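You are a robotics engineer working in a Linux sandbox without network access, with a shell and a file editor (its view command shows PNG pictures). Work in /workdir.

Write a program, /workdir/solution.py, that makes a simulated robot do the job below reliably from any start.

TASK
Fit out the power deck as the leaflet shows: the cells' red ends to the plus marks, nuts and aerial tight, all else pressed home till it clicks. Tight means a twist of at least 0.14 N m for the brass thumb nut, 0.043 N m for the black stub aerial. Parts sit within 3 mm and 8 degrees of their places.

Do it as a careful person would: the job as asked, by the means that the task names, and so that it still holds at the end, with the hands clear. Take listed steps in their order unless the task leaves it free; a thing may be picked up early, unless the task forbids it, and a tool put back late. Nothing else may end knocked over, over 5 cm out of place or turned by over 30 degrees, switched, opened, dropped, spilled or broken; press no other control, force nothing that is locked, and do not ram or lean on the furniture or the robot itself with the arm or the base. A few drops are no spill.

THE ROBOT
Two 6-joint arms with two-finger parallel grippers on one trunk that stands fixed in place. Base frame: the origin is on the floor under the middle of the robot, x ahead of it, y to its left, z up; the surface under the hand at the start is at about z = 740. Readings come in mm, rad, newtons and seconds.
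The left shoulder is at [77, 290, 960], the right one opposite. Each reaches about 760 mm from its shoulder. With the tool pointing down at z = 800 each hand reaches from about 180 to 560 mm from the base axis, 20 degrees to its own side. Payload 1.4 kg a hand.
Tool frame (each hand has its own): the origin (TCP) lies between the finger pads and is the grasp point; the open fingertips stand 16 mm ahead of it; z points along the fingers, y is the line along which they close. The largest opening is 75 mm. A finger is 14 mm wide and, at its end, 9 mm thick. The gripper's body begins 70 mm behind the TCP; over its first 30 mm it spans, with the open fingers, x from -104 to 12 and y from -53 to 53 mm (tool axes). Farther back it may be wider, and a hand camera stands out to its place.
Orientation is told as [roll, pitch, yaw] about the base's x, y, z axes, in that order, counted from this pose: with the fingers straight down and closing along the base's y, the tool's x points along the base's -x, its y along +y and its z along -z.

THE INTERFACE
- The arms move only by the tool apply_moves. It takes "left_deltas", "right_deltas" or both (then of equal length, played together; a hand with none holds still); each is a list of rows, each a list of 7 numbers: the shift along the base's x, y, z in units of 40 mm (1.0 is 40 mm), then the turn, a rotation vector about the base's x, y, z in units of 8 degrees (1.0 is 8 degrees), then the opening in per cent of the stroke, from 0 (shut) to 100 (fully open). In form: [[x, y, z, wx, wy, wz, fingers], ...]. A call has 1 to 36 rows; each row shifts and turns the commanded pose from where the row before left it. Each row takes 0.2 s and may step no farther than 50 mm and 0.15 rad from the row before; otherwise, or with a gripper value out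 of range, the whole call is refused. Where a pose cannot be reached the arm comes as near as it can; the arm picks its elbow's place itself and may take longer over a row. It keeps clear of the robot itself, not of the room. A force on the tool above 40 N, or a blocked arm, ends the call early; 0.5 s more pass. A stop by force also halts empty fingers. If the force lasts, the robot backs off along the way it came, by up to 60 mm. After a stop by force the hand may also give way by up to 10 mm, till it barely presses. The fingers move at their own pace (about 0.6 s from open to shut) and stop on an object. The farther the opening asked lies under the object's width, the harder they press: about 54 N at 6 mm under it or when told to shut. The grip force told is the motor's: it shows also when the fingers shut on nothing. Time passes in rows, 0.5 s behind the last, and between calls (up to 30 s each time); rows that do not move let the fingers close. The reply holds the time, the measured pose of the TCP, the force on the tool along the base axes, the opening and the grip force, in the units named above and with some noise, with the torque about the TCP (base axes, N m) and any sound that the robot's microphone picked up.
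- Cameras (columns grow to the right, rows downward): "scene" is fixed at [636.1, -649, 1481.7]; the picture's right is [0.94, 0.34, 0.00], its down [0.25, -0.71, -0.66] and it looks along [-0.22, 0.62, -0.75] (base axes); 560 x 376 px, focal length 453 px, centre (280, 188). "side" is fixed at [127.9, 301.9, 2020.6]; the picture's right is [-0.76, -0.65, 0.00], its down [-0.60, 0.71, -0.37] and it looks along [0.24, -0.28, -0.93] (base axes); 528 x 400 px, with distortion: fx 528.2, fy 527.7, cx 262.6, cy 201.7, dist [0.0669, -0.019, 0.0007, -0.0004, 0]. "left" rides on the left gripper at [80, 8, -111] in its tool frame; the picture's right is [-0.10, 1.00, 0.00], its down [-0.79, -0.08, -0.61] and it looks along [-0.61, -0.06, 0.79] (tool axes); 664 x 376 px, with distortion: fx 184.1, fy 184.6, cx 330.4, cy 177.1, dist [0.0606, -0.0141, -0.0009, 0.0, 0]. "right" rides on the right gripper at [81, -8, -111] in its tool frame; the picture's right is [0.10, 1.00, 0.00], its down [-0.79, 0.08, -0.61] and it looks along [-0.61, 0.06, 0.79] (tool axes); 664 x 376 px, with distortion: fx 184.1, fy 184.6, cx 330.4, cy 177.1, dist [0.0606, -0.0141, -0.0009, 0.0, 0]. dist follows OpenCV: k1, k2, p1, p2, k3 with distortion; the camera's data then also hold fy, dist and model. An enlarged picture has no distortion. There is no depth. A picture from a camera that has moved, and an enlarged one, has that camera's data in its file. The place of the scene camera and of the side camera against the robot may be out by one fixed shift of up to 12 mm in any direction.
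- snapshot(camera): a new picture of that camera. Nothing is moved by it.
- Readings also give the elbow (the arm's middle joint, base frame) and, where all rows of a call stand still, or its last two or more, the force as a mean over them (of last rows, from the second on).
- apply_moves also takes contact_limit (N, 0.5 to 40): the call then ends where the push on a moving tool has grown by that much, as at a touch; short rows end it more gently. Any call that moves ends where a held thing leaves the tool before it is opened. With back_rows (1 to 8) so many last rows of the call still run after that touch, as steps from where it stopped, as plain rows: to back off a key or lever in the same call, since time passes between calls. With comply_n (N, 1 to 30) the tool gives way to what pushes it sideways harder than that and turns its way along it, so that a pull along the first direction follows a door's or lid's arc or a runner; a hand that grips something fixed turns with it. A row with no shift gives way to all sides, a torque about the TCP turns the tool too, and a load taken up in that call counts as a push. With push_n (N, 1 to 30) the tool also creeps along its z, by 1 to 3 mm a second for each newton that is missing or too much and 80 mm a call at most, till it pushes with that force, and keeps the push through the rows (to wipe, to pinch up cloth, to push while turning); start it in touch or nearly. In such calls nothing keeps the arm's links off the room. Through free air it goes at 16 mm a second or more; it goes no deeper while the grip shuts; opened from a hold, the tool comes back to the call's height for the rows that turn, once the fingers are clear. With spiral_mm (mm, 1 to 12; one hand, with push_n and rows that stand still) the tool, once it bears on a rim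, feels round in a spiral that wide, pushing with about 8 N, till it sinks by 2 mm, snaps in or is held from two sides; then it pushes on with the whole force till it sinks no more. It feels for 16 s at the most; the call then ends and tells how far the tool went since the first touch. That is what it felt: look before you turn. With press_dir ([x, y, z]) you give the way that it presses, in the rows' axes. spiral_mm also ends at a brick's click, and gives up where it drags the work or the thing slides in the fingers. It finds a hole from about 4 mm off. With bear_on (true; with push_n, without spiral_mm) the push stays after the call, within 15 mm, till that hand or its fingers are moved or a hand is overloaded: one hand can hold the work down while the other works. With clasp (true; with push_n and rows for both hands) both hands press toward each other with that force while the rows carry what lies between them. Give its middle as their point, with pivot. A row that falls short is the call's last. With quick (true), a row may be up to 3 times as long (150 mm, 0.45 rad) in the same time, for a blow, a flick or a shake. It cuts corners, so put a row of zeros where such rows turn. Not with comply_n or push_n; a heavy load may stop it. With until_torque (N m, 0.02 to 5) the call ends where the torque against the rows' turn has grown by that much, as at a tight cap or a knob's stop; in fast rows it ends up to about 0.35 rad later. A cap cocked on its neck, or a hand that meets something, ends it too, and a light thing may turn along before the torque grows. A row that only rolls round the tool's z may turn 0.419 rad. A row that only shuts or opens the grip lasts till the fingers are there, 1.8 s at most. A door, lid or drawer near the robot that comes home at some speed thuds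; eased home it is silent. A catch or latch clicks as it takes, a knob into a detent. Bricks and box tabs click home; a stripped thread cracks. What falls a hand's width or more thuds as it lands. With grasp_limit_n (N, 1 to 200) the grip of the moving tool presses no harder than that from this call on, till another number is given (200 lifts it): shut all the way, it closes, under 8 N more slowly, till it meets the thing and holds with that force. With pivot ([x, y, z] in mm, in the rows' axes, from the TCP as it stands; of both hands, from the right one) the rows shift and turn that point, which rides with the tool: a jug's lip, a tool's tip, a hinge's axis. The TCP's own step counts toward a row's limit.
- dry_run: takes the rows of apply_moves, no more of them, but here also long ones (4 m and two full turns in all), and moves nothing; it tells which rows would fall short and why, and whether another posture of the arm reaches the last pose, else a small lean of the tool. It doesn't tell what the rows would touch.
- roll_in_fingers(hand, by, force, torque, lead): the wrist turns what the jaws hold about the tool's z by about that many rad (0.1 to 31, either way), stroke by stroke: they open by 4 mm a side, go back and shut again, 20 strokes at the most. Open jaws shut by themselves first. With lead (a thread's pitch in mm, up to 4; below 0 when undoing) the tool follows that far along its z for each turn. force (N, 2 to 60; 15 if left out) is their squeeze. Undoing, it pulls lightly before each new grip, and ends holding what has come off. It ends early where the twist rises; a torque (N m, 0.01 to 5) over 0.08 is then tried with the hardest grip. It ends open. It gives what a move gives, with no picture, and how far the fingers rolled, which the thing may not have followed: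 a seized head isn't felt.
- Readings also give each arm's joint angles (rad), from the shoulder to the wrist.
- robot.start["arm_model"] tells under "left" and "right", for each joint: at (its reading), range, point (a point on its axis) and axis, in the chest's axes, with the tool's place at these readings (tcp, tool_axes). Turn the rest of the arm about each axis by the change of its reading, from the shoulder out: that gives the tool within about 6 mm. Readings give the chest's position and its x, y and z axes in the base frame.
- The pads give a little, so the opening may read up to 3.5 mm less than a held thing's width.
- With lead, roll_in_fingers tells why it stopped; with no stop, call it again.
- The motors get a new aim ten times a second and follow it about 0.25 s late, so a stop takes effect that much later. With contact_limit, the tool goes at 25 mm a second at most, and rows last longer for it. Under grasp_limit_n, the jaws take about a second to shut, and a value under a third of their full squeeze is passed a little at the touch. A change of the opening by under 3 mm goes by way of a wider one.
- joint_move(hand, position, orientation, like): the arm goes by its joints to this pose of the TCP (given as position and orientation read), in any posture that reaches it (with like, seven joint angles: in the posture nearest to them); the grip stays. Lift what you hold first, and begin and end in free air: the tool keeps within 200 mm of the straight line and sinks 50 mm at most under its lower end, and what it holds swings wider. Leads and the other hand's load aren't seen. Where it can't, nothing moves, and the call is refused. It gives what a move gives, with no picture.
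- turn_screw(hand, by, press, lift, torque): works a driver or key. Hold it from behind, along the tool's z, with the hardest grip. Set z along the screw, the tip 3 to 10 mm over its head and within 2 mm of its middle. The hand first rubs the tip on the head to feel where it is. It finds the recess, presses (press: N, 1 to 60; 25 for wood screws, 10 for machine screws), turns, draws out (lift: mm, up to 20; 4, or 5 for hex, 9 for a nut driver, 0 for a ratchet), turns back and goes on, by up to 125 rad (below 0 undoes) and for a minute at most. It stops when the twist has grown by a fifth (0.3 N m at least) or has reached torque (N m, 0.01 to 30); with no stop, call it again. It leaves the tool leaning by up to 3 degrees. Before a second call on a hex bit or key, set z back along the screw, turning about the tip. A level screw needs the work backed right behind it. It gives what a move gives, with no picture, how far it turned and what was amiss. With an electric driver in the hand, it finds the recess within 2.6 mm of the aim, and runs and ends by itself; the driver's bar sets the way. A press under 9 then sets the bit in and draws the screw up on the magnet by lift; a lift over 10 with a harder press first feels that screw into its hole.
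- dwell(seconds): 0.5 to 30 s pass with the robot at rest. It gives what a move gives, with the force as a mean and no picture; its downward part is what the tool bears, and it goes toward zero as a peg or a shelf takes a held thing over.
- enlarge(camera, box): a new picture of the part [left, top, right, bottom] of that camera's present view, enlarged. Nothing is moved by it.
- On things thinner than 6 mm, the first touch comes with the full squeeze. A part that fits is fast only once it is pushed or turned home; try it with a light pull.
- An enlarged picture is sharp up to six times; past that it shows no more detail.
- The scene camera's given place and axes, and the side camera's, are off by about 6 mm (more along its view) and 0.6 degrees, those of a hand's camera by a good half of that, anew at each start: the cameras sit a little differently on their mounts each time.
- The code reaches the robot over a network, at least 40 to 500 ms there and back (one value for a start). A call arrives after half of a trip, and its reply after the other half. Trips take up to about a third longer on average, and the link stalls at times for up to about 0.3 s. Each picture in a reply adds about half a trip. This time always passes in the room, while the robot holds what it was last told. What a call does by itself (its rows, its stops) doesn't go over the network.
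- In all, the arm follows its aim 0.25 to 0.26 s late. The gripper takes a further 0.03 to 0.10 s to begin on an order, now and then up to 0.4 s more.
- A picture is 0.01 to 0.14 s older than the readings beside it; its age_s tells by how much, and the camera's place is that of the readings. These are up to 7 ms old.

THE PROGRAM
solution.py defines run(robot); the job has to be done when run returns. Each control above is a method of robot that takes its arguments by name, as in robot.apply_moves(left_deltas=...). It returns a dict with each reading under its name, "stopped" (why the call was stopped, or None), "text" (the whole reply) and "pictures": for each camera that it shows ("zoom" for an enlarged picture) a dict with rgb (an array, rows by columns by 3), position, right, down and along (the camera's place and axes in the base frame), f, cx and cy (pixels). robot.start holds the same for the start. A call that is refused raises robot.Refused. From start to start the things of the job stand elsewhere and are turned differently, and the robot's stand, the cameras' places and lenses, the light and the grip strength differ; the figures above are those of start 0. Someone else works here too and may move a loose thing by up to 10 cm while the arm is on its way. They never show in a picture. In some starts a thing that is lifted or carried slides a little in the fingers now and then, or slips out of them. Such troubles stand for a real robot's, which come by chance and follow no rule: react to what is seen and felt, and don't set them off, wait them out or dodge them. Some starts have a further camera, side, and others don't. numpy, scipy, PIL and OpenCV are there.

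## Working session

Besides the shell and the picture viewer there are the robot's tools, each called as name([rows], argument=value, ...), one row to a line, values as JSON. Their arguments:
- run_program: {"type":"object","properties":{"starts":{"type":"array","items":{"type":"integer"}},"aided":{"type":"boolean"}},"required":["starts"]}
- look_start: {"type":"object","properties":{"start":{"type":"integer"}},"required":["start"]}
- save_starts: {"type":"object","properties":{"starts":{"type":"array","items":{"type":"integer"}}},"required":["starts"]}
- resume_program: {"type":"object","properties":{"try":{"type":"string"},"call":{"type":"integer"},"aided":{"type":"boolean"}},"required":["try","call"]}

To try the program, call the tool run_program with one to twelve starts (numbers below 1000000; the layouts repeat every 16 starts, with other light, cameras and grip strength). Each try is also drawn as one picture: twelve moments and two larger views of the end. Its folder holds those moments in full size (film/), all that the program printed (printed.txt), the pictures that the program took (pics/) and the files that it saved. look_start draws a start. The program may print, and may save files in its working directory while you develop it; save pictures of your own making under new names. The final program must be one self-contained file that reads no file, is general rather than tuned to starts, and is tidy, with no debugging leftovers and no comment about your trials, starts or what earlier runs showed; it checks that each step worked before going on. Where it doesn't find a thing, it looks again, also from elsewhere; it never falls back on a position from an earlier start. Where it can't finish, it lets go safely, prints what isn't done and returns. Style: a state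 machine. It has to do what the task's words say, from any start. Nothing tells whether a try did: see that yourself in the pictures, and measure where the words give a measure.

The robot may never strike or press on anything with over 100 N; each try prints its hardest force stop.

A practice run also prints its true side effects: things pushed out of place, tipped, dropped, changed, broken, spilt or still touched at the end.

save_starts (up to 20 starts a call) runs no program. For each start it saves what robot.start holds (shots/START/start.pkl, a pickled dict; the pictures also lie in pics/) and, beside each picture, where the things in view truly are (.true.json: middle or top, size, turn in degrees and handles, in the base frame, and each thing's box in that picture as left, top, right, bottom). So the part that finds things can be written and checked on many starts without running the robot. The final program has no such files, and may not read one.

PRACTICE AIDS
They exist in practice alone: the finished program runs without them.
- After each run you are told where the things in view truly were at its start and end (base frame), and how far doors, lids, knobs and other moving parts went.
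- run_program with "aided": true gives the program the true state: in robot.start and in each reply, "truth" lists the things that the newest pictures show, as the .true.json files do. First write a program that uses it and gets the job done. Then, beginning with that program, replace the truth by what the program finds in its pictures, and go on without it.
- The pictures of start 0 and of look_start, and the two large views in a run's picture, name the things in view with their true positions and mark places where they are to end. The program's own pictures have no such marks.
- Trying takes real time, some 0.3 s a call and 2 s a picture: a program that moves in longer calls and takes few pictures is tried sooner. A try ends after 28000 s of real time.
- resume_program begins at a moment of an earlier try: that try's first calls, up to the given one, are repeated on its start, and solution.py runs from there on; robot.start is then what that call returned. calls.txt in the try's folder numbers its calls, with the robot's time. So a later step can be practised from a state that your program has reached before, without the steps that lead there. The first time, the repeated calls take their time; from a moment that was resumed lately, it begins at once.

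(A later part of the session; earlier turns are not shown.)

```bash
cd /workdir; cat src/g_find.py; cat src/d_vision.py
```

```text
# ---------------------------------------------------------------------------
# Finding things
# ---------------------------------------------------------------------------

SURE = 0.55
ON_TABLE = np.linalg.inv(spread(np.eye(4), [4, 4, 3], [2.5, 2.5, 8]))


class Thing:
    """Something on the bench: its pose, the covariance of that, and how well it matched when last seen.

    `runners_up` are other poses that matched nearly as well, in its own frame.
    """

    def __init__(self, kind, where, covariance=ON_TABLE, quality=1.0):
        self.kind, self.pose, self.covariance, self.quality = kind, where, covariance, quality
        self.examined, self.runners_up = False, []

    @property
    def middle(self):
        return apply(self.pose, self.kind.middle)

    def near(self, other, margin=0.0):
        return norm(other.middle - self.middle) < other.kind.radius + self.kind.radius + margin

    @property
    def posture(self):
        """That posture of its kind which the thing is nearest to."""
        return max(self.kind.postures, key=lambda posture: posture.rest[2, :3] @ self.pose[2, :3])

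    def settled(self):
        """The thing set level, if it is all but level in one of its postures."""
        up, rest = self.pose[2, :3], self.posture.rest[2, :3]
        if rest @ up < math.cos(6 * DEG) and self.kind is not CELL:
            return self
        turn = rot(np.cross(rest, up))
        turn = self.pose[:3, :3] @ (turn @ rot(np.cross(rest, turn.T @ up)))
        return Thing(self.kind, pose(self.middle - turn @ self.kind.middle, turn), self.covariance, self.quality)

    def lookalikes(self):
        """What the thing may be mistaken for: itself turned by quarters where it lies, and its runners-up."""
        quarters = (1, 2, 3) if self.kind.fold == 1 or abs(self.pose[2, 2]) < 0.9 else (1,) * (self.kind.fold == 2)
        poses = [turned_about(self.middle, rot_z(k * math.pi / 2)) @ self.pose for k in quarters]
        return [Thing(self.kind, where) for where in poses + [self.pose @ other for other in self.runners_up]]

    def blocker(self, camera, margin=0.5):
        return self.kind.shape, inv(camera) @ self.pose, margin


class Load(Thing):
    """A part between the fingers, with its pose in the tool's frame; `gauged` once a touch has shown its depth."""

    def __init__(self, kind, where, width):
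        super().__init__(kind, where)
        self.width, self.gauged, self.replans, self.picked_at = width, False, 0, self.middle

    @property
    def tilt(self):
        """The angle between the fingers and the way in which the part goes in."""
        return math.acos(np.clip(-self.pose[2, 2], -1, 1))

    def may_lie_at(self, where):
        return norm(apply(where, self.kind.middle) - self.picked_at) < 9 + 0.15 * self.kind.radius

    def update(self, seen, camera):
        """Take in a sighting. A gauged part keeps its depth, unless it has slid."""
        sight, change = unit(seen[:3, 3] - camera[:3, 3]), seen[:3, 3] - self.pose[:3, 3]
        self.gauged = self.gauged and norm(np.cross(sight, change)) < 1.5
        self.pose = shifted(seen, -sight * (change @ sight) * self.gauged)


class Match:
    """A thing fitted to a view near where it was thought to be; with `search`, anywhere that its covariance allows."""

    def __init__(self, view, thing, blockers=(), search=False):
        shape, picture, axes = thing.kind.shape, view.picture, np.kron(np.eye(2), view.camera[:3, :3])
        blockers = view.blockers + list(blockers)
        guess, covariance = inv(view.camera) @ thing.pose, axes.T @ thing.covariance @ axes
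        information = np.linalg.inv(covariance)
        self.fit = fit = (locate(picture, shape, guess, covariance, blockers) if search else
                          Fit(picture, shape, guess, guess, information, blockers, (8, 5, 3), 300))
        self.thing = Thing(thing.kind, view.camera @ fit.pose, thing.covariance, 0.0)
        self.agreement = self.likeness = 0.0
        if fit.count < 30:
            return
        self.thing.covariance = axes @ np.linalg.inv(np.linalg.inv(fit.doubt(0.4, 0.5)) + information) @ axes.T
        surface, solids = shape.surface_from(inv(fit.pose)[:3, 3], 150)
        pixels, shown = picture.pixels(apply(fit.pose, surface)), view.at(view.free, apply(self.thing.pose, surface))
        rgb = picture.sample(pixels[None])[0]
        colours, matt = view.cues.likeness(shape.colours[solids], rgb), shown & (shape.colours[solids] != STEEL)
        # Steel mirrors its surroundings, so its colour tells little against the rest.
        colours[~matt] = np.maximum(colours[~matt], 0.8 * colours[matt].sum() / max(matt.sum(), 5))
        self.agreement = fit.score ** 1.5 * min(1, 0.2 + colours[shown].sum() / max(shown.sum(), 1))
        self.inside, self.around = view.masks(shape, fit.pose)
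        if len(self.around):
            foreign = matt & ~POSSIBLE[np.unique(shape.colours)[:, None], colour_bins(rgb)].any(0)
            solid = min(1.0, 1.35 - view.table.flat[self.inside].mean()) * np.clip(1.15 - 2.5 * foreign.mean(), 0.3, 1)
            self.likeness = self.agreement * picture.contains(pixels, 14).mean() * shown.mean() ** 0.5 * solid
            rim = picture.soft.reshape(-1, 3)[self.around]
            unlike = view.cues.likeness(np.setdiff1d(shape.colours, STEEL)[:, None], rim).max(0) < 0.5
            self.stands_out = (self.likeness - 0.1) * unlike * (self.likeness > 0.8)

    def rate(self, explained):
        """The quality of the match: a thing also has to end where its shape does."""
        if self.likeness:
            ends = np.maximum(explained.flat[self.around], self.stands_out).mean()
            self.thing.quality = self.likeness * min(1.0, ends + 0.05) ** 2
        return self.thing.quality


class View:
    """A picture of the bench from a known place, with masks of what is free to see, of the bare table and of its mat."""

    def __init__(self, picture, camera, deck, blockers, hidden):
        self.picture, self.camera, self.blockers, self.free = picture, camera, blockers, ~hidden
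        self.cues = Cues(picture, 2, 16, hidden)
        red, green, blue = np.moveaxis(cv2.medianBlur(picture.rgb.clip(0, 255).astype(np.uint8), 7).astype(np.float32), 2, 0)
        light = red + green + blue + 1
        warmth, plain = (red - blue) / light, np.abs(green / light - 0.33) < 0.04
        table_or_mat = plain & (((warmth > 0.08) & (warmth < 0.28)) | ((warmth < -0.13) & (warmth > -0.28)))
        light /= np.median(light[table_or_mat]) if table_or_mat.mean() > 0.02 else 350
        pixels = np.mgrid[:picture.size[1], :picture.size[0]][::-1].transpose(1, 2, 0)
        in_front = apply(inv(deck), ground(picture, camera, pixels))[..., 1] < 220
        bare = (table_or_mat & (light > 0.45)) | (plain & (np.abs(warmth) < 0.13) & (light > 1.05) & in_front)
        _, labels, sizes, _ = cv2.connectedComponentsWithStats(bare.astype(np.uint8), connectivity=4)
        self.bare = bare & (sizes[labels, cv2.CC_STAT_AREA] > 2500)
        self.table, self.explained = self.bare & table_or_mat, self.bare | hidden
        self.mat = self.table & self.free & (warmth < 0)

    def at(self, mask, points, border=0):
        """A mask's values where these points show; false outside the picture."""
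        pixels = np.round(self.picture.pixels(apply(inv(self.camera), points))).astype(int)
        x, y = np.moveaxis(np.clip(pixels, 0, self.picture.size - 1), -1, 0)
        return self.picture.contains(pixels, border) & mask[y, x]

    def masks(self, shape, where):
        """The pixels of a shape and those of a narrow band round it, as flat indices."""
        inside = self.picture.covered([(shape, where, 0)]).astype(np.uint8)
        inner, outer = (cv2.dilate(inside, np.ones((2 * round(mm * self.picture.f / where[2, 3]) + 1,) * 2)) for mm in (2, 5))
        return np.flatnonzero(inside), np.flatnonzero(outer > inner)

    def explain(self, thing):
        self.explained |= self.picture.covered([thing.blocker(self.camera, 2.5)])

    def candidates(self, postures):
        """Rough matches of (kind, posture) pairs wherever the picture shows something not yet explained."""
        picture, found = self.picture, []
        step = self.cues.shrink * (2 * self.cues.reach + 1)
        busy = cv2.blur((~self.explained).astype(np.float32), (step + 10, step + 10))
        for pixel in np.mgrid[step // 2:picture.size[0]:step, step // 3:picture.size[1]:step].reshape(2, -1).T:
            if busy[pixel[1], pixel[0]] < 0.01 or norm(ground(picture, self.camera, pixel) - self.camera[:3, 3]) > 800:
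                continue
            for kind, posture in postures:
                score, where = posture.match(self.cues, self.camera, pixel)
                if score > 0.13:
                    found.append(Thing(kind, where, ON_TABLE, score))
        kept = []
        for thing in sorted(found, key=lambda thing: -thing.quality):
            rivals = [other for other in kept if norm(other.middle - thing.middle) < 0.8 * other.kind.radius]
            twins = [other.posture for other in rivals if other.kind is thing.kind]
            lead = 3.5 if len(twins) < 3 or thing.posture is thing.kind.at_rest else 1.4
            if thing.posture not in twins and all(other.quality < lead * thing.quality for other in rivals):
                _, around = self.masks(thing.kind.shape, inv(self.camera) @ thing.pose)
                if len(around) and self.explained.flat[around].mean() > (0.1 if thing.quality > 0.35 else 0.45):
                    kept.append(thing)
        return kept

    def refined(self, candidate):
        """The match of a candidate; a middling one may have settled an edge or a quarter turn off, and is tried again."""
        match = Match(self, candidate)
        if match.likeness < 0.4 or match.rate(self.explained) > 0.8:
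            return match
        others = [Match(self, other) for other in match.thing.lookalikes() if candidate.kind.radius < 25]
        return max(match, Match(self, candidate, search=True), *others, key=lambda match: match.rate(self.explained))

    def find(self, postures):
        """The things that the picture shows. Of near equals, the match that explains more edges gets the pixels."""
        matches, found = [self.refined(candidate) for candidate in self.candidates(postures)], []
        taken = np.zeros(self.free.size, bool)
        while matches:
            top = max(matches, key=lambda match: match.rate(self.explained)).thing
            if top.quality <= 0.3:
                break
            rivals = [match for match in matches if match.thing.quality > max(0.3, 0.6 * top.quality)
                      and norm(match.thing.middle - top.middle) < 0.6 * min(match.thing.kind.radius, top.kind.radius)]
            best = max(rivals, key=lambda match: match.thing.quality * max(1, match.fit.support))
            best.thing.runners_up = [inv(best.thing.pose) @ match.thing.pose for match in rivals
                                     if match is not best and match.thing.kind is best.thing.kind]
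            found.append(best.thing)
            if best.thing.quality > 0.5:
                self.explain(best.thing)
            taken[best.inside] |= best.thing.kind is not STAND
            matches = [m for m in matches if m is not best and m.likeness and taken[m.inside].mean() < 0.4]
        return found


# ---------------------------------------------------------------------------
# Vision: fitting shapes to the edges in a picture
# ---------------------------------------------------------------------------

class Picture:
    """An undistorted picture and its pinhole camera."""

    def __init__(self, data, balance=1.0):
        self.rgb = np.ascontiguousarray(data['rgb'] * balance, np.float32)
        self.f, self.centre = float(data['f']), np.array([data['cx'], data['cy']], float) - 0.5
        axes = Rotation.from_matrix(np.array([data['right'], data['down'], data['along']]).T).as_matrix()
        self.told = pose(data['position'], axes)
        self.size = np.array(self.rgb.shape[1::-1])
        self.soft = cv2.GaussianBlur(self.rgb, (0, 0), 0.7)

    def pixels(self, points):
        """Where points given in the camera's frame show."""
        return points[..., :2] / np.maximum(points[..., 2:], 1.0) * self.f + self.centre

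    def rays(self, pixels):
        pixels = np.asarray(pixels, float)
        return np.concatenate([(pixels - self.centre) / self.f, np.ones(pixels.shape[:-1] + (1,))], -1)

    def contains(self, pixels, border=0):
        return ((pixels >= border) & (pixels <= self.size - 1 - border)).all(-1)

    def painted(self, things):
        """The colour of what these (shape, pose, margin) show at each pixel, or -1; higher solids hide lower ones."""
        colours = np.full(self.size[::-1], -1, np.int8)
        for shape, where, margin in things:
            for solid in sorted(shape.solids, key=lambda solid: solid.rings[..., 2].max()):
                seen = apply(where, solid.rings.reshape(-1, 3))
                if seen[:, 2].max() > 20:
                    hull = cv2.convexHull(np.clip(np.round(self.pixels(seen)), -2e4, 2e4).astype(np.int32))
                    rim = max(1, round(2 * (margin + solid.rounding) * self.f / seen[:, 2].max()))
                    cv2.fillConvexPoly(colours, hull, solid.colour)
                    cv2.polylines(colours, [hull], True, solid.colour, rim)
        return colours

    def covered(self, things):
        return self.painted(things) >= 0

    def sample(self, pixels):
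        grid = np.ascontiguousarray(pixels, np.float32)
        return cv2.remap(self.soft, grid, None, cv2.INTER_LINEAR, borderMode=cv2.BORDER_REPLICATE)


class Outline:
    """The edge points of a shape that show in a picture; `blockers` are (shape, pose, margin) in the camera's frame."""

    def __init__(self, picture, shape, where, blockers=(), most=900, border=3):
        eye = inv(where)[:3, 3]
        points, outward, weight, is_outline = shape.edges_from(eye)
        seen = apply(where, points)
        end_on = np.abs((shape.tangents * (points - eye)).sum(1)) > 0.97 * np.linalg.norm(points - eye, axis=1)
        index = np.flatnonzero((weight > 0) & ~end_on & (seen[:, 2] > 20) & picture.contains(picture.pixels(seen), border))
        if len(index) > 2 * most:
            index = index[np.linspace(0, len(index) - 1, 2 * most).astype(int)]
        index = index[~shape.hides(points[index], eye)]
        for other, place, margin in blockers:
            into = inv(place)
            index = index[~other.hides(apply(into, seen[index]), into[:3, 3], margin)]
        self.picture, self.index = picture, index
        self.points, self.outward, self.tangents = points[index], outward[index], shape.tangents[index]
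        self.weight, self.is_outline = weight[index], is_outline[index]

    def __len__(self):
        return len(self.index)

    def project(self, where):
        """The points in the camera's frame, their pixels and the edges' outward normals in the picture."""
< truncated lines 270-272 >
... + 0.1 * self.tangents @ where[:3, :3].T) - pixels
        normals = np.c_[along[:, 1], -along[:, 0]] / np.linalg.norm(along, axis=1, keepdims=True)
        across = self.picture.pixels(seen + 0.1 * self.outward @ where[:3, :3].T) - pixels
        return seen, pixels, normals * np.where((normals * across).sum(1) < 0, -1, 1)[:, None]


def edge_candidates(picture, pixels, normals, reach, keep=3):
    """The strongest colour steps across each edge point: their offsets in pixels and their strengths."""
    steps = np.arange(-reach - 2, reach + 3)
    line = pixels[:, None] + steps[:, None] * normals[:, None]
    along = np.c_[-normals[:, 1], normals[:, 0]][:, None]
    profile = sum(picture.sample(line + k * along) for k in (-2, 0, 2)) / 3
    slope = np.linalg.norm(profile[:, 2:] - profile[:, :-2], axis=2) / 2
    before, here, after = slope[:, :-2], slope[:, 1:-1], slope[:, 2:]
    peaks = np.where((here >= before) & (here > after), here, 0)
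    best = np.argsort(-peaks, axis=1)[:, :keep]
    before, here, after, strength = (np.take_along_axis(a, best, 1) for a in (before, here, after, peaks))
    return best - reach + np.clip((after - before) / np.maximum(2 * (2 * here - before - after), 1e-6), -0.5, 0.5), strength


def edge_jacobian(picture, seen, normals, pivot):
    """How the edge points move along their normals as the shape shifts and turns about `pivot`."""
    depth = seen[:, 2:]
    shift = picture.f / depth * np.c_[normals, -(normals * seen[:, :2]).sum(1, keepdims=True) / depth]
    return np.c_[shift, np.cross(seen - pivot, shift)]


def spread(axes, shift, turn):
    """Information matrix of a pose known to within `shift` mm and `turn` degrees along the given axes."""
    both = np.kron(np.eye(2), axes[:3, :3])
    return both @ np.diag(1 / np.r_[np.ones(3) * shift, np.ones(3) * turn * DEG] ** 2) @ both.T


class Fit:
    """A shape's pose in the camera's frame, drawn from `guess` to the picture's edges and held by a prior."""

    def __init__(self, picture, shape, guess, prior, information, blockers=(), reaches=(8, 4, 3), most=900):
        self.pose, self.score, self.support, self.count, self.evidence = guess, 0.0, 0.0, 0, np.zeros((6, 6))
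        for reach in reaches:
            self.outline = outline = Outline(picture, shape, self.pose, blockers, most)
            if len(outline) < 12:
                return
            _, pixels, normals = outline.project(self.pose)
            offsets, strength = edge_candidates(picture, pixels, normals, reach)
            targets = (pixels * normals).sum(1, keepdims=True) + offsets
            sure = strength ** 2 / (strength ** 2 + 5.0 ** 2)
            sure *= np.sqrt(strength / np.maximum(strength.max(1, keepdims=True), 1e-6))
            for width in np.geomspace(reach * 0.6, max(0.9, reach * 0.2), 5):
                seen = apply(self.pose, outline.points)
                errors = targets - (picture.pixels(seen) * normals).sum(1, keepdims=True)
                belief = sure / (1 + (errors / width) ** 2) ** 2
                pick = belief.argmax(1)[:, None]
                error, belief = np.take_along_axis(errors, pick, 1)[:, 0], np.take_along_axis(belief, pick, 1)[:, 0]
                jacobian = edge_jacobian(picture, seen, normals, self.pose[:3, 3])
                noise = 0.6 ** 2 + (0.22 * picture.f / seen[:, 2]) ** 2
                weights = belief * outline.weight / noise
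                # Glare and blur make a whole outline swell or shrink, which must not be taken for nearness.
                swell = weights * outline.is_outline
                weighted = jacobian.T * weights - np.outer(swell @ jacobian, swell) / (swell.sum() + 5 / noise.mean())
                self.evidence = weighted @ jacobian
                pull = weighted @ error + information @ difference(self.pose, prior)
                self.pose = moved(self.pose, np.linalg.solve(self.evidence + information, pull))
        self.error, self.belief, self.count = error, belief, len(outline)
        matched = (np.abs(errors) < 1.5) & (strength > 3.0)
        self.score = float(np.average(matched.any(1), weights=outline.weight))
        self.support = outline.weight.sum() * (self.score - 0.4)

    def doubt(self, shift, turn):
        """The covariance of what the picture alone says, with so much added for errors common to all its edges."""
        lever = motion_at(-self.pose[:3, :3] @ self.outline.points.mean(0))
        common = lever @ np.linalg.inv(spread(np.eye(4), shift, turn)) @ lever.T
        return np.linalg.inv(self.evidence + spread(np.eye(4), 100, 60)) + common


def colour_bins(rgb):
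    return np.clip(rgb, 0, 255).astype(int) // 8 @ [1024, 32, 1]


def colour_density(rgb, blur):
    counts = np.bincount(colour_bins(rgb).ravel(), minlength=32 ** 3).reshape(32, 32, 32)
    return ndimage.gaussian_filter(counts / counts.sum(), blur).ravel().astype(np.float32)


def appearances(colour, metal, glare=0.2, glare_level=50):
    """How likely a surface is to show in each colour, given shade, a share of glare and the camera's cast."""
    chance, n = np.random.default_rng(0), 40000
    shade = np.exp(chance.normal(-0.2, 0.65, (n, 1)) if metal else chance.normal(0, 0.42, (n, 1)))
    sheen = chance.exponential(np.where(chance.random((n, 1)) < (0.5 if metal else glare), glare_level, 4))
    return colour_density((np.array(colour) * shade + sheen) * chance.normal(1, 0.07, (n, 3)), 0.8)


APPEARANCES = np.array([appearances(colour, k in (BRASS, STEEL)) for k, colour in enumerate(PALETTE)])
POSSIBLE = (APPEARANCES > 2e-5) | (np.array([appearances(colour, False, 1.0, 90) for colour in PALETTE]) > 1e-5)


def disc(radius):
    return cv2.getStructuringElement(cv2.MORPH_ELLIPSE, (2 * round(radius) + 1,) * 2)


def grown(mask, radius):
    return cv2.dilate(mask.astype(np.uint8), disc(radius)) > 0


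def strange(picture, shape, where):
    """A mask of the patches where a shape should show, but something of another colour does."""
    painted, scale = picture.painted([(shape, where, 0)]), picture.f / norm(where[:3, 3])
    odd, bins = painted >= 0, colour_bins(picture.soft)
    for colour in np.unique(painted[odd]):
        odd &= ~(grown(painted == colour, 1.5 * scale) & POSSIBLE[colour][bins])
    return grown(cv2.erode(odd.astype(np.uint8), disc(2 * scale)), 6 * scale)


class Cues:
    """Maps of a shrunken picture: where it shows an edge of each direction, and each colour of the kit."""

    DIRECTIONS = 12

    def __init__(self, picture, shrink, reach, hidden=False):
        self.picture, self.shrink, self.reach = picture, shrink, reach
        small = cv2.resize(picture.rgb, None, fx=1 / shrink, fy=1 / shrink, interpolation=cv2.INTER_AREA)
        free = cv2.resize(np.zeros(picture.size[::-1], np.uint8) | hidden, small.shape[1::-1]) == 0
        self.common = colour_density(small[free], 1.0) * 0.5 + 1e-5
        colours = self.likeness(np.arange(len(PALETTE))[:, None, None], small)
        small = cv2.GaussianBlur(small, (0, 0), 0.7)
        gx, gy = (cv2.Sobel(small, cv2.CV_32F, *order, scale=1 / 8) for order in ((1, 0), (0, 1)))
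        xx, xy, yy = (gx * gx).sum(2), (gx * gy).sum(2), (gy * gy).sum(2)
        edges = []
        for angle in np.arange(self.DIRECTIONS) * math.pi / self.DIRECTIONS:
            c, s = math.cos(angle), math.sin(angle)
            across = np.maximum(c * c * xx + 2 * c * s * xy + s * s * yy, 0)
            edges.append((across / (xx + yy + 1e-3)) ** 4 * np.sqrt(across / (across + 12.0 ** 2)))
        maps = np.where(free, np.concatenate([edges, colours]), np.float32(0.12))
        maps = np.pad(maps, [(0, 0), *[(2 * reach + 1,) * 2] * 2], constant_values=0.12)
        self.windows = np.lib.stride_tricks.sliding_window_view(maps, (2 * reach + 1,) * 2, axis=(1, 2))

    def likeness(self, colours, rgb):
        """How much more these pixels look like the given colours of the kit than like the picture at large."""
        likely = APPEARANCES[colours, colour_bins(rgb)]
        return likely / (likely + self.common[colour_bins(rgb)])

    def gather(self, pixels, channels):
        spots = np.round((pixels + 0.5) / self.shrink - 0.5).astype(int) + self.reach + 1
        spots = np.clip(spots, 0, np.array(self.windows.shape[2:0:-1]) - 1)
        return self.windows[channels, spots[..., 1], spots[..., 0]]

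    def edge_match(self, pixels, normals):
        """For each shift within reach, the mean response at these edge points."""
        ways = np.round(np.arctan2(normals[..., 1], normals[..., 0]) / math.pi * self.DIRECTIONS).astype(int)
        return self.gather(pixels, ways % self.DIRECTIONS).mean(-3)

    def colour_match(self, pixels, colours):
        return self.gather(pixels, self.DIRECTIONS + colours).mean(-3)


def by_weight(weights, count):
    """Indices spread evenly over the weights."""
    return np.searchsorted(np.cumsum(weights), (np.arange(count) + 0.5) / count * weights.sum())


def swung(picture, where, shift):
    """The pose turned about the camera so that the picture's middle shifts by so many pixels."""
    a, b = unit(picture.rays(picture.size / 2)), unit(picture.rays(picture.size / 2 + shift))
    return pose(turn=rot(np.cross(a, b))) @ where


def search(picture, shape, guesses, radius, blockers=(), keep=3, shrink=2):
    """The best matches of a shape's edges within `radius` pixels of the guessed poses, best first."""
    cues, found = Cues(picture, shrink, int(radius / shrink)), []
    for guess in guesses:
        outline = Outline(picture, shape, guess, blockers, most=200)
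        if len(outline) < 12:
            continue
        _, pixels, normals = outline.project(guess)
        chosen = by_weight(outline.weight, 150)
        scores = cues.edge_match(pixels[chosen], normals[chosen])
        for _ in range(2):
            _, score, _, at = cv2.minMaxLoc(scores)
            found.append((score, swung(picture, guess, (np.array(at) - cues.reach) * shrink)))
            cv2.circle(scores, at, 4, 0, -1)
    found.sort(key=lambda item: -item[0])
    return [where for _, where in found[:keep]]


def locate(picture, shape, guess, covariance, blockers=(), good=0.75):
    """Fit a shape whose pose in the camera's frame is known to within a covariance, searching till the fit is good."""
    outline, information = Outline(picture, shape, guess, blockers, most=200), np.linalg.inv(covariance)
    doubt, chance, fits = 0.0, np.random.default_rng(0), []
    if len(outline) >= 12:
        seen, _, normals = outline.project(guess)
        jacobian = edge_jacobian(picture, seen, normals, guess[:3, 3])
        doubt = math.sqrt(np.percentile((jacobian @ covariance * jacobian).sum(1), 80))
    if doubt <= 3:
        return Fit(picture, shape, guess, guess, information, blockers, (8, 5, 3))
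    best, middle = None, outline.points.mean(0)
    for scale in (1.3, 0.7, 2.0, 0.7):
        about = best.pose if scale < 1 else guess
        starts = [about]
        for change in chance.multivariate_normal(np.zeros(6), scale ** 2 * covariance, 40 if doubt > 9 else 12):
            other = moved(about, change)
            starts.append(swung(picture, other, picture.pixels(apply(about, middle)) - picture.pixels(apply(other, middle))))
        starts = search(picture, shape, starts, min(2.7 * scale * doubt, 150), blockers, keep=4, shrink=3 if doubt > 9 else 2)
        fits += [Fit(picture, shape, start, guess, information, blockers, (14, 9, 6, 4, 3)) for start in starts or [guess]]
        best = max(fits, key=lambda fit: fit.support)
        if best.score > good:
            break
    return best


def white_balance(picture, shape, where):
    """Gains that take the camera's colour cast off the cream parts of a shape."""
    surface, solids = shape.surface_from(inv(where)[:3, 3], 400)
    pixels = picture.pixels(apply(where, surface))
    rgb = picture.sample(pixels[None])[0][picture.contains(pixels) & (shape.colours[solids] == CREAM)]
    rgb = rgb[(rgb.max(1) < 245) & (rgb.min(1) > 110)]
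    if len(rgb) < 15:
        return np.ones(3)
    gains = np.median(PALETTE[CREAM] / rgb * rgb.mean(1, keepdims=True), axis=0)
    return gains / gains.mean()


class Posture:
    """One way in which a shape can rest on the table, with templates to find it by."""

    def __init__(self, shape, rest, turns):
        self.shape, self.rest, self.turns, self.templates = shape, rest, np.asarray(turns), {}
        self.height = apply(rest, shape.corners)[:, 2].max()

    def seen_from(self, elevation):
        """Edge points, their tangents, surface points and their colours at each turn, for an eye toward +x."""
        if elevation not in self.templates:
            shape, rows, views = self.shape, [], {}
            for turn in self.turns:
                near = round(turn / 0.26)
                if near not in views:
                    eye = apply(inv(self.rest) @ pose(turn=rot_z(-0.26 * near) @ rot_y(-elevation)), [350, 0, 0])
                    points, _, weight, _ = shape.edges_from(eye)
                    edge = by_weight(weight, 250)
                    edge = edge[~shape.hides(points[edge], eye)]
                    edge = edge[by_weight(np.ones(len(edge)), 56)]
                    surface, solids = shape.surface_from(eye, 40)
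                    views[near] = points[edge], points[edge] + 0.1 * shape.tangents[edge], surface, shape.colours[solids]
                where = pose(turn=rot_z(turn)) @ self.rest
                rows.append([*(apply(where, points) for points in views[near][:3]), views[near][3]])
            self.templates[elevation] = [np.array(column) for column in zip(*rows)]
        return self.templates[elevation]

    def match(self, cues, camera, pixel):
        """The best score and pose of this posture round a pixel."""
        picture = cues.picture
        place = ground(picture, camera, pixel, TABLE_Z + self.height / 2) - [0, 0, self.height / 2]
        eye = unit(camera[:3, 3] - place)
        facing = rot_z(math.atan2(eye[1], eye[0]))
        *points, colours = self.seen_from(round(math.asin(eye[2]) / 0.17) * 0.17)
        edge, ahead, surface = (picture.pixels(apply(inv(camera) @ pose(place, facing), p)) for p in points)
        scores = cues.colour_match(surface, colours)
        if scores.max() < 0.3:
            return 0.0, None
        scores *= cues.edge_match(edge, (ahead - edge)[..., ::-1] * [1, -1])
        turn, row, column = np.unravel_index(scores.argmax(), scores.shape)
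        pixel = pixel + (np.array([column, row]) - cues.reach) * cues.shrink
        place = ground(picture, camera, pixel, TABLE_Z + self.height / 2) - [0, 0, self.height / 2]
        return float(scores.max()), pose(place, facing @ rot_z(self.turns[turn])) @ self.rest


def ground(picture, camera, pixels, z=TABLE_Z):
    """Where the rays through pixels come down to a height."""
    rays = picture.rays(pixels) @ camera[:3, :3].T
    return camera[:3, 3] + rays * (z - camera[2, 3]) / np.minimum(rays[..., 2:], -1e-3)
```

```bash
cd /workdir; sed -n 1,400p src/k_job.py
```

```text
# ---------------------------------------------------------------------------
# The job, as a state machine: each state is a method that returns the next
# ---------------------------------------------------------------------------

TIME_LIMIT = 6000
MOST_TRIES, MOST_SEARCHES, MOST_REPLANS, MOST_REVIEWS, MOST_TROUBLES = 20, 6, 5, 25, 60
PIVOT_GRIP, STROKE_GRIP = 2.5, 30


class Progress:
    """How far the work on one part has come, and what has been tried.

    Once the part is on its seat, `rise` is how much too high it shows and `felt_rise` how much too high it feels.
    """

    def __init__(self, seats, clicks):
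        self.kind, self.seats, self.clicks_before = seats[0].kind, seats, clicks
        self.mishaps, self.puts, self.misses, self.probe = [], [], [], np.zeros(2)
        self.tries = self.searches = self.misgrips = self.pushes = 0
        self.slant = self.rise = self.twist = 0.0
        self.placed = self.stood_pull = self.in_review = self.seen_twice = False
        self.felt_rise = None

    @property
    def tight(self):
        """Whether the part has taken well over the twist that is asked for."""
        return bool(self.kind.thread) and self.twist > 1.15 * self.kind.thread.tight + 0.04


def next_probe(misses, sight):
    """The likeliest place for a part's guides, given where they were not. Pictures are least sure along their sight."""
    grid = np.moveaxis(np.mgrid[-12:13, -12:13] / 4, 0, -1)
    along, across = grid @ unit(sight[:2]), grid @ unit([-sight[1], sight[0]])
    belief = np.exp(-np.hypot(along, across / 0.65))
    for miss in misses:
        belief *= 1 - 0.9 * np.exp(-((grid - miss) ** 2).sum(2) ** 2)
    return grid[np.unravel_index(ndimage.gaussian_filter(belief, 2.0).argmax(), belief.shape)]


class Job:

    def __init__(self, robot):
        self.ear = Ear()
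        self.hands = [Hand(robot, side, self.ear) for side in ('left', 'right')]
        self.postures = [(kind, kind.usual) for kind in (*KINDS, STAND)]
        self.bench = self.part = self.thing = self.move = self.focus = self.sought = self.failure = None
        self.troubles, self.reviews, self.suspects = 0, 0, []

    # ----- what several states need -----

    @property
    def able_hands(self):
        return [hand for hand in self.hands if hand.deck_sightings > 2]

    @property
    def empty_seats(self):
        return [seat for seat in SEATS if not self.bench or seat not in self.bench.fitted]

    @property
    def clicked(self):
        """Whether the present part has clicked, with no pop since."""
        return self.ear.last_click > self.part.clicks_before

    @property
    def clicks_owed(self):
        """How many of the fitted parts have popped loose, by the count of clicks and pops."""
        return sum(seat.kind.clicks for seat in self.bench.fitted) - self.ear.clicks + self.ear.pops

    def planner(self, thing, least_room):
        return Planner(self.bench, self.able_hands, thing, self.part.seats, self.part.mishaps, self.part.puts, least_room)

    def seat_at(self, where, slack=1):
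        """The empty seat that a part at this pose sits in, and its goal there; or None."""
        kind = self.part.kind
        for seat, symmetry in itertools.product(self.part.seats, kind.symmetries):
            offset = difference(self.bench.goal(seat) @ symmetry, where) / slack
            if norm(offset[:2]) < 2 and offset[2] < kind.entry and norm(offset[3:]) < 9 * DEG:
                return seat, self.bench.goal(seat) @ symmetry
        return None

    def travel(self, hand, target):
        """Bring a hand to a pose by a safe way, once the other is out of the way."""
        for other in self.hands:
            if other is not hand and norm(other.tool[:3, 3] - other.home[:3, 3]) > 40:
                other.swing(*route(other, self.bench.obstacles(), other.home))
        try:
            hand.swing(*route(hand, self.bench.obstacles(), target))
        except Trouble:
            hand.model.barred += [] if hand.held else [target]
            raise

    def look_at(self, point, slant=0.0):
        """Observe the bench round a point with the hand that sees it best, if there is a place to look from."""
        obstacles = self.bench.obstacles()
        options = [(*viewpoint(hand, obstacles, point, slant), hand) for hand in self.able_hands]
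        _, tool, hand = min(options, key=lambda option: option[0] + 60 * (norm(option[2].tool - option[2].home) < 40))
        if tool is not None:
            hand.opening = 12
            self.travel(hand, tool)
            self.bench.observe(hand, point, [(kind, posture) for kind, posture in self.postures if self.bench.loose_count(kind)])

    def widen_search(self, kind):
        """From now on look for parts of this kind however they may lie."""
        self.postures += [(kind, posture) for posture in kind.postures if (kind, posture) not in self.postures]

    def spot_deck(self, hand):
        """Search what a hand's camera shows for the deck; its pose, or None."""
        picture, rough = hand.look(apply(hand.tool, [-45, 0, 220]), 950), []
        cues = Cues(picture, 3, 10, picture.covered(hand.blockers()))
        for pixel in np.mgrid[30:picture.size[0]:60, 30:picture.size[1]:60].reshape(2, -1).T:
            place = ground(picture, hand.camera, pixel)
            if place[0] > 200 and min(norm((place - other.kinematics.foot)[:2]) for other in self.hands) < 540:
                rough.append(DECK.usual.match(cues, hand.camera, pixel))
        for score, where in sorted(rough, key=lambda match: -match[0])[:2]:
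            if score:
                picture = hand.look(where[:3, 3], 500)
                guesses = [inv(hand.camera) @ where @ pose(turn=rot_z(flip)) for flip in (0, math.pi)]
                fits = [locate(picture, DECK.shape, guess, np.linalg.inv(spread(guess, 15, [3, 3, 5])), hand.blockers())
                        for guess in guesses]
                worse, fit = sorted(fits, key=lambda fit: fit.score)
                log('deck', hand.side, worse.score, fit.score, fit.count)  # dev
                if fit.score > max(0.62, worse.score + 0.08) and fit.count > 300:
                    deck = level(hand.camera @ fit.pose, DECK_Z)
                    hand.model.learn(hand.q, hand.sense, deck, fit.pose, fit.doubt(0.25, 0.08))
                    return deck
        return None

    def measure_held(self, doubt, toward=(0, 0, 0), guesses=()):
        """Measure the held part between the fingers, near one of some guesses, and the hand against the deck."""
        hand, load = self.move.hand, self.move.hand.held
        view = self.bench.view(hand, apply(hand.tool, load.middle) + toward, 75 + 1.2 * load.kind.radius, deck_hides=False)
        tool, kind = hand.tool, load.kind

        def match_at(where, doubt, turn):
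            lever = motion_at((tool @ where)[:3, 3] - apply(tool, [0, 0, 10]))
            covariance = np.linalg.inv(spread(tool, [doubt, 0.4, doubt], [1, turn, 1]))
            return Match(view, Thing(kind, tool @ where, lever @ covariance @ lever.T), search=True)

        def matches():
            if kind in FUSES:
                # A fuse's top face fits at any slant, so its slants are tried one by one and weighed by the edges they explain.
                yield max((match_at(guess, doubt, 2) for guess in guesses or [load.pose]), key=lambda match: match.fit.support)
                slants = [load.pose @ turned_about(kind.middle, rot_y(slant * DEG)) for slant in range(-30, 31, 6)]
                yield max((match_at(slant, 6, 2) for slant in slants), key=lambda match: match.fit.support)
                return
            if kind.radius < 22 or not kind.fold:
                # A small part's pitch hardly shows, so it counts as unchanged unless another pitch fits far better.
                steady = match_at(load.pose, doubt, 0.03)
                pitched = match_at(load.pose, doubt, 3 * doubt) if steady.fit.score < 0.89 else steady
                yield pitched if pitched.fit.score > steady.fit.score + 0.11 else steady
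            else:
                yield match_at(load.pose, doubt, 3 * doubt)
            yield match_at(load.pose, 6, 18 if kind.fold else 7)

        for match in matches():
            log('held', match.agreement, match.fit.score, difference(load.pose, inv(tool) @ match.thing.pose) / [1, 1, 1, DEG, DEG, DEG], hand.gap, load.gauged)  # dev
            if match.agreement > 0.4 and load.may_lie_at(inv(tool) @ match.thing.pose):
                load.update(inv(tool) @ match.thing.pose, hand.model.mount)
                break

    def has_slid(self):
        slid = untwist(self.move.hand.held.pose @ self.move.grasp.held)
        return norm(slid[:3]) > 4 or norm(slid[3:]) > 6 * DEG

    def offset(self):
        """How far the held part is from its goal."""
        return difference(self.move.goal, self.move.hand.tool @ self.move.hand.held.pose)

    def tool_for(self, shift):
        """The tool's pose that holds the part at its goal, shifted by so much."""
        return shifted(self.move.goal, shift) @ inv(self.move.hand.held.pose)

    def gauge_at(self, height):
        """Take in that the held part touches something at this height above its goal."""
        hand = self.move.hand
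        log('  gauge', self.offset()[:3] @ self.bench.deck[:3, :3], height, hand.force)  # dev
        hand.held.pose = inv(hand.tool) @ at_height(hand.tool @ hand.held.pose, hand.camera, self.move.goal[2, 3] + height)
        hand.held.gauged = True

    def comes_free(self, point):
        """Lift the held part a little. If its seat comes along, the part is caught in it and goes back down."""
        hand, kind = self.move.hand, self.part.kind
        touch, pops = hand.tool, self.ear.pops
        hand.line(shifted(touch, [0, 0, min(6.5, kind.entry)]))
        raised = self.bench.raised(hand, point)
        log('  pull', raised, hand.force, hand.lag[:3], self.ear.pops - pops)  # dev
        if raised > 2.2 or (kind.thread and self.ear.pops > pops):
            hand.line(touch)
            return False
        return True

    def let_go(self, thing, extra=0.0):
        """Take the load off, open the fingers till they are free, and lift them clear of a thing."""
        hand = self.move.hand
        hand.line(hand.tool)
        width, hand.held = hand.held.width if hand.held else hand.gap, None
        hand.grip(width + 2 * RELEASE_PLAY + extra)
        for _ in range(3):
            if hand.squeeze > 1.5 and hand.gap > hand.opening - 1:
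                log('  wedged', hand.gap, hand.opening, hand.squeeze)  # dev
                hand.grip(hand.gap + 4)
        top = apply(thing.pose, thing.kind.shape.corners)[:, 2].max()
        closing = hand.tool[:3, 1]
        up = closing * (closing @ DOWN) - DOWN
        hand.shift(up / up[2] * max(15, top + 10 - apply(hand.tool, [0, 0, 16])[2]), pace=8)

    # ----- states that get to know the bench -----

    def find_deck(self):
        for azimuth in (None, 0.6, 0.0, -0.6, 1.0):
            for hand in sorted(self.hands, key=lambda hand: abs(hand.tool[1, 3])):
                if azimuth is not None:
                    facing = pose(hand.kinematics.foot, rot_z(-azimuth * np.sign(hand.kinematics.foot[1])))
                    hand.swing(facing @ pose([290, 0, 990], TOOL_DOWN))
                deck = self.spot_deck(hand)
                if deck is not None:
                    self.bench = Bench(deck)
                    return self.calibrate
                if azimuth is not None:
                    hand.swing(hand.home)
        return self.give_up('the deck was not found')

    def calibrate(self):
        """Let each arm learn its errors from pictures of its own fingers and of the deck."""
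        bench = self.bench
        for hand in (hand for hand in self.hands if hand.deck_sightings < 8):
            for opening in (46, 26):
                hand.grip(opening)
                hand.sight(hand.look(apply(hand.tool, [0, 0, 10]), 80), fingertips(hand.gap), np.eye(4), on_tool=True)
            poses = calibration_poses(hand, bench)
            for _ in range(14):
                poses = [tool for tool in poses if hand.model.margin(tool) > 0.1]
                if not poses or hand.deck_sightings >= 8:
                    break
                gains = [information_gain(hand, bench.deck, tool) - 0.002 * norm((tool - hand.tool)[:3, 3]) for tool in poses]
                self.travel(hand, poses.pop(int(np.argmax(gains))))
                picture = hand.look(bench.deck[:3, 3], 340)
                if hand.sight(picture, bench.assembly, bench.deck, hand.blockers()):
                    hand.balance = hand.balance * white_balance(picture, DECK.shape, inv(hand.camera) @ bench.deck) ** 0.6
            log('errors', hand.side, len(poses), hand.balance, hand.model.errors / np.where(hand.model.SPREAD > 1, 1, DEG))  # dev
        if not self.able_hands:
            return self.give_up('the cameras could not be set by the deck')
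        self.focus, self.sought = bench.deck[:3, 3], {kind: bench.loose_count(kind) for kind in KINDS}
        return self.survey

    def survey(self):
        """Look over the bench, outward from the focus, till what is sought is found."""
        bench = self.bench
        missing = [kind for kind in self.sought if sum(t.quality > SURE for t in bench.loose(kind)) < self.sought[kind]]
        if not missing or self.failure:
            return self.choose
        for thing in (t for kind in missing for t in bench.loose(kind) if t.quality <= SURE and not t.examined):
            thing.examined = True
            self.look_at(thing.middle)
            return self.survey
        distance = np.linalg.norm(bench.places - bench.deck[:3, 3], axis=2)
        reach = np.min([np.linalg.norm((bench.places - hand.kinematics.foot)[..., :2], axis=2) for hand in self.hands], 0)
        wanted = ndimage.binary_opening(~bench.seen & (distance < 500) & (reach < 680) & (bench.places[..., 0] > 180), np.ones((3, 3)))
        if not wanted.any():
            return self.choose
        worth = wanted * np.exp(-np.linalg.norm(bench.places - self.focus, axis=2) / 120)
        worth = ndimage.gaussian_filter(worth, (16, 8), mode='constant')
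        best = np.unravel_index(worth.argmax(), worth.shape)
        self.look_at(bench.places[best], self.part.slant if self.part else 0.0)
        if (bench.seen & wanted).sum() < 100:
            bench.seen[max(best[0] - 25, 0):best[0] + 26, max(best[1] - 15, 0):best[1] + 16] = True
        return self.survey

    def search(self):
        """Start a new survey for a part that is not where it was thought to be, each time from another side."""
        part = self.part
        part.searches += 1
        if part.searches > MOST_SEARCHES:
            return self.give_up(f'the {part.kind.name} was not found')
        self.widen_search(part.kind)
        self.sought, part.slant = {part.kind: 1}, (0.0, 0.6, -0.6)[(part.searches - 1) % 3]
        self.bench.seen[:] = False
        return self.survey

    # ----- states that fetch a part -----

    def choose(self):
        """Take the leaflet's next part, and have a fresh look at where it lies."""
        self.move, seats = None, self.empty_seats
        if not seats or self.failure:
            return self.finish
        if max(hand.time for hand in self.hands) > TIME_LIMIT:
            return self.give_up('the time is up')
        part = self.part = self.part or Progress([seat for seat in seats if seat.kind is seats[0].kind], self.ear.clicks)
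        things = self.bench.loose(part.kind)
        if not things:
            return self.search
        self.focus = things[0].middle
        self.look_at(self.focus, part.slant)
        things = [thing for thing in self.bench.loose(part.kind) if thing.quality > (SURE if part.searches < 2 else 0.4)]
        if not things:
            return self.search
        self.thing = min(things, key=lambda thing: norm(thing.middle - self.focus))
        self.thing.pose = self.thing.settled().pose
        return self.plan

    def plan(self):
        """Decide which hand takes the part, how, and where to."""
        part, thing = self.part, self.thing
        part.tries += 1
        if part.tries > MOST_TRIES:
            return self.give_up(f'the {part.kind.name} would not go in')
        thing.pose = shifted(thing.pose, [0, 0, max(0, TABLE_Z - thing.kind.lowest(thing.pose))])
        for least_room in (0.3, -1.5, -6):
            move = self.planner(thing, least_room).fetching()
            if move.hand:
                self.move = move
                m = self.move; log('plan', part.kind.name, m.hand.side, 'tilt', m.grasp.tilt / DEG, 'cost', m.cost, 'seat', m.seat and m.seat.pose[:3, 3], 'width', m.grasp.width, untwist(inv(m.grasp.tool))[:3], least_room, 'rank', m.rank, 'up', thing.pose[2, :3], 'rough' * m.grasp.rough)  # dev
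                return self.approach
        log('no plan', part.kind.name, untwist(self.thing.pose))  # dev
        part.tries += 2
        return self.look_again

    def look_again(self):
        """Have a look at the part from another side, and allow for any way in which it may lie."""
        part = self.part
        part.slant, part.seen_twice = 0.6 if part.slant <= 0 else -0.6, True
        self.widen_search(part.kind)
        return self.choose

    def approach(self):
        """Bring the open fingers near the part and measure it from there."""
        bench, move, hand, thing = self.bench, self.move, self.move.hand, self.thing
        hand.opening = move.grasp.opening
        planned = move.start @ move.grasp.tool
        self.travel(hand, planned @ STANDOFF)
        view = bench.view(hand, thing.middle, 70 + 2 * thing.kind.radius)
        others = [other.blocker(view.camera) for other in bench.screens(thing, view.camera[:3, 3])]
        match = Match(view, Thing(thing.kind, move.start), others, search=True)
        log('close', match.agreement, match.fit.score, difference(move.start, match.thing.pose) / [1, 1, 1, DEG, DEG, DEG], 'lowest', thing.kind.lowest(match.thing.pose) - TABLE_Z)  # dev
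        rivals = [Match(view, other, others, search=True) for other in thing.lookalikes() if match.agreement < 0.75]
        rival = max(rivals, key=lambda rival: rival.agreement, default=match)
        if rivals: log('  rivals', [round(r.agreement, 2) for r in rivals])  # dev
        if rival.agreement > max(0.5, match.agreement + 0.1):
            thing.pose, thing.runners_up = rival.thing.settled().pose, []
            return self.plan
        if match.agreement < 0.35:
            self.part.mishaps.append((hand, planned))
            bench.doubted.append(thing)
            thing.quality *= 0.7
        if match.agreement < (0.35 if self.part.seen_twice else 0.6):
            return self.look_again
        thing.pose = move.start = match.thing.settled().pose
        thing.runners_up = []
        if self.seat_at(thing.pose) and self.part.pushes < 3:
            move.seat, move.goal = self.seat_at(thing.pose)
            self.part.placed = True
            bench.things.remove(thing)
            return self.inspect
        target, obstacles = thing.pose @ move.grasp.tool, bench.obstacles(without=thing)
        room, planned_room = (obstacles.clearance(gripper(hand.opening), tool)[0] for tool in (target, planned))
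        reachable = all(hand.model.margin(shifted(target, [0, 0, rise])) > 0 for rise in (0, 30))
        return self.pick if reachable and room > min(0, planned_room) - 1.5 else self.plan

    def pick(self):
        """Close the fingers on the part and lift it."""
        move, hand, grasp, part = self.move, self.move.hand, self.move.grasp, self.part
        target = move.start @ grasp.tool
        foot = part.kind.lowest(move.start)
        spare = apply(target, gripper(grasp.opening).corners)[:, 2].min() - foot
        by_touch = spare < 3 and foot < TABLE_Z + 5
        hand.settle(target @ pose([0, 0, -14]), within=0.8)
        met = hand.advance(shifted(target, [0, 0, 2 * by_touch]), target[:3, 2], 4)
        if by_touch and not met:
            met = hand.advance(shifted(target, [0, 0, -spare - 3]))
        if met:
            hand.line(shifted(hand.tool, [0, 0, 0.5]))
        miss = apply(inv(target), hand.tool[:3, 3])
        if miss[2] > -4:
            hand.grip(0)
        log('pick', 'miss', miss, 'touch', by_touch, met, 'gap', hand.gap, hand.force)  # dev
        if not grasp.fits(hand.gap, strictly=move.seat is not None and part.misgrips < 2):
            part.mishaps.append((hand, target))
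            part.misgrips += 1
            hand.grip(grasp.opening)
            hand.line(target @ STANDOFF)
            return self.look_again
        hand.held = Load(part.kind, shifted(inv(grasp.held), -miss * [1, 0, not met]), grasp.width)
        if grasp.rough:
            hand.held.width, hand.held.replans = hand.gap + 1, MOST_REPLANS
        self.bench.things.remove(self.thing)
        part.pushes, part.misgrips, part.felt_rise = 0, 0, None
        part.stood_pull = part.in_review = part.seen_twice = False
        if self.seat_at(move.start, 2) and not self.comes_free(move.start[:3, 3]):
            move.seat, move.goal = self.seat_at(move.start, 2)
            part.placed = part.stood_pull = True
            return self.press
        hand.shift([0, 0, 25])
        return self.carry

    def carry(self):
        move, hand, part = self.move, self.move.hand, self.part
        if move.stroke:
```

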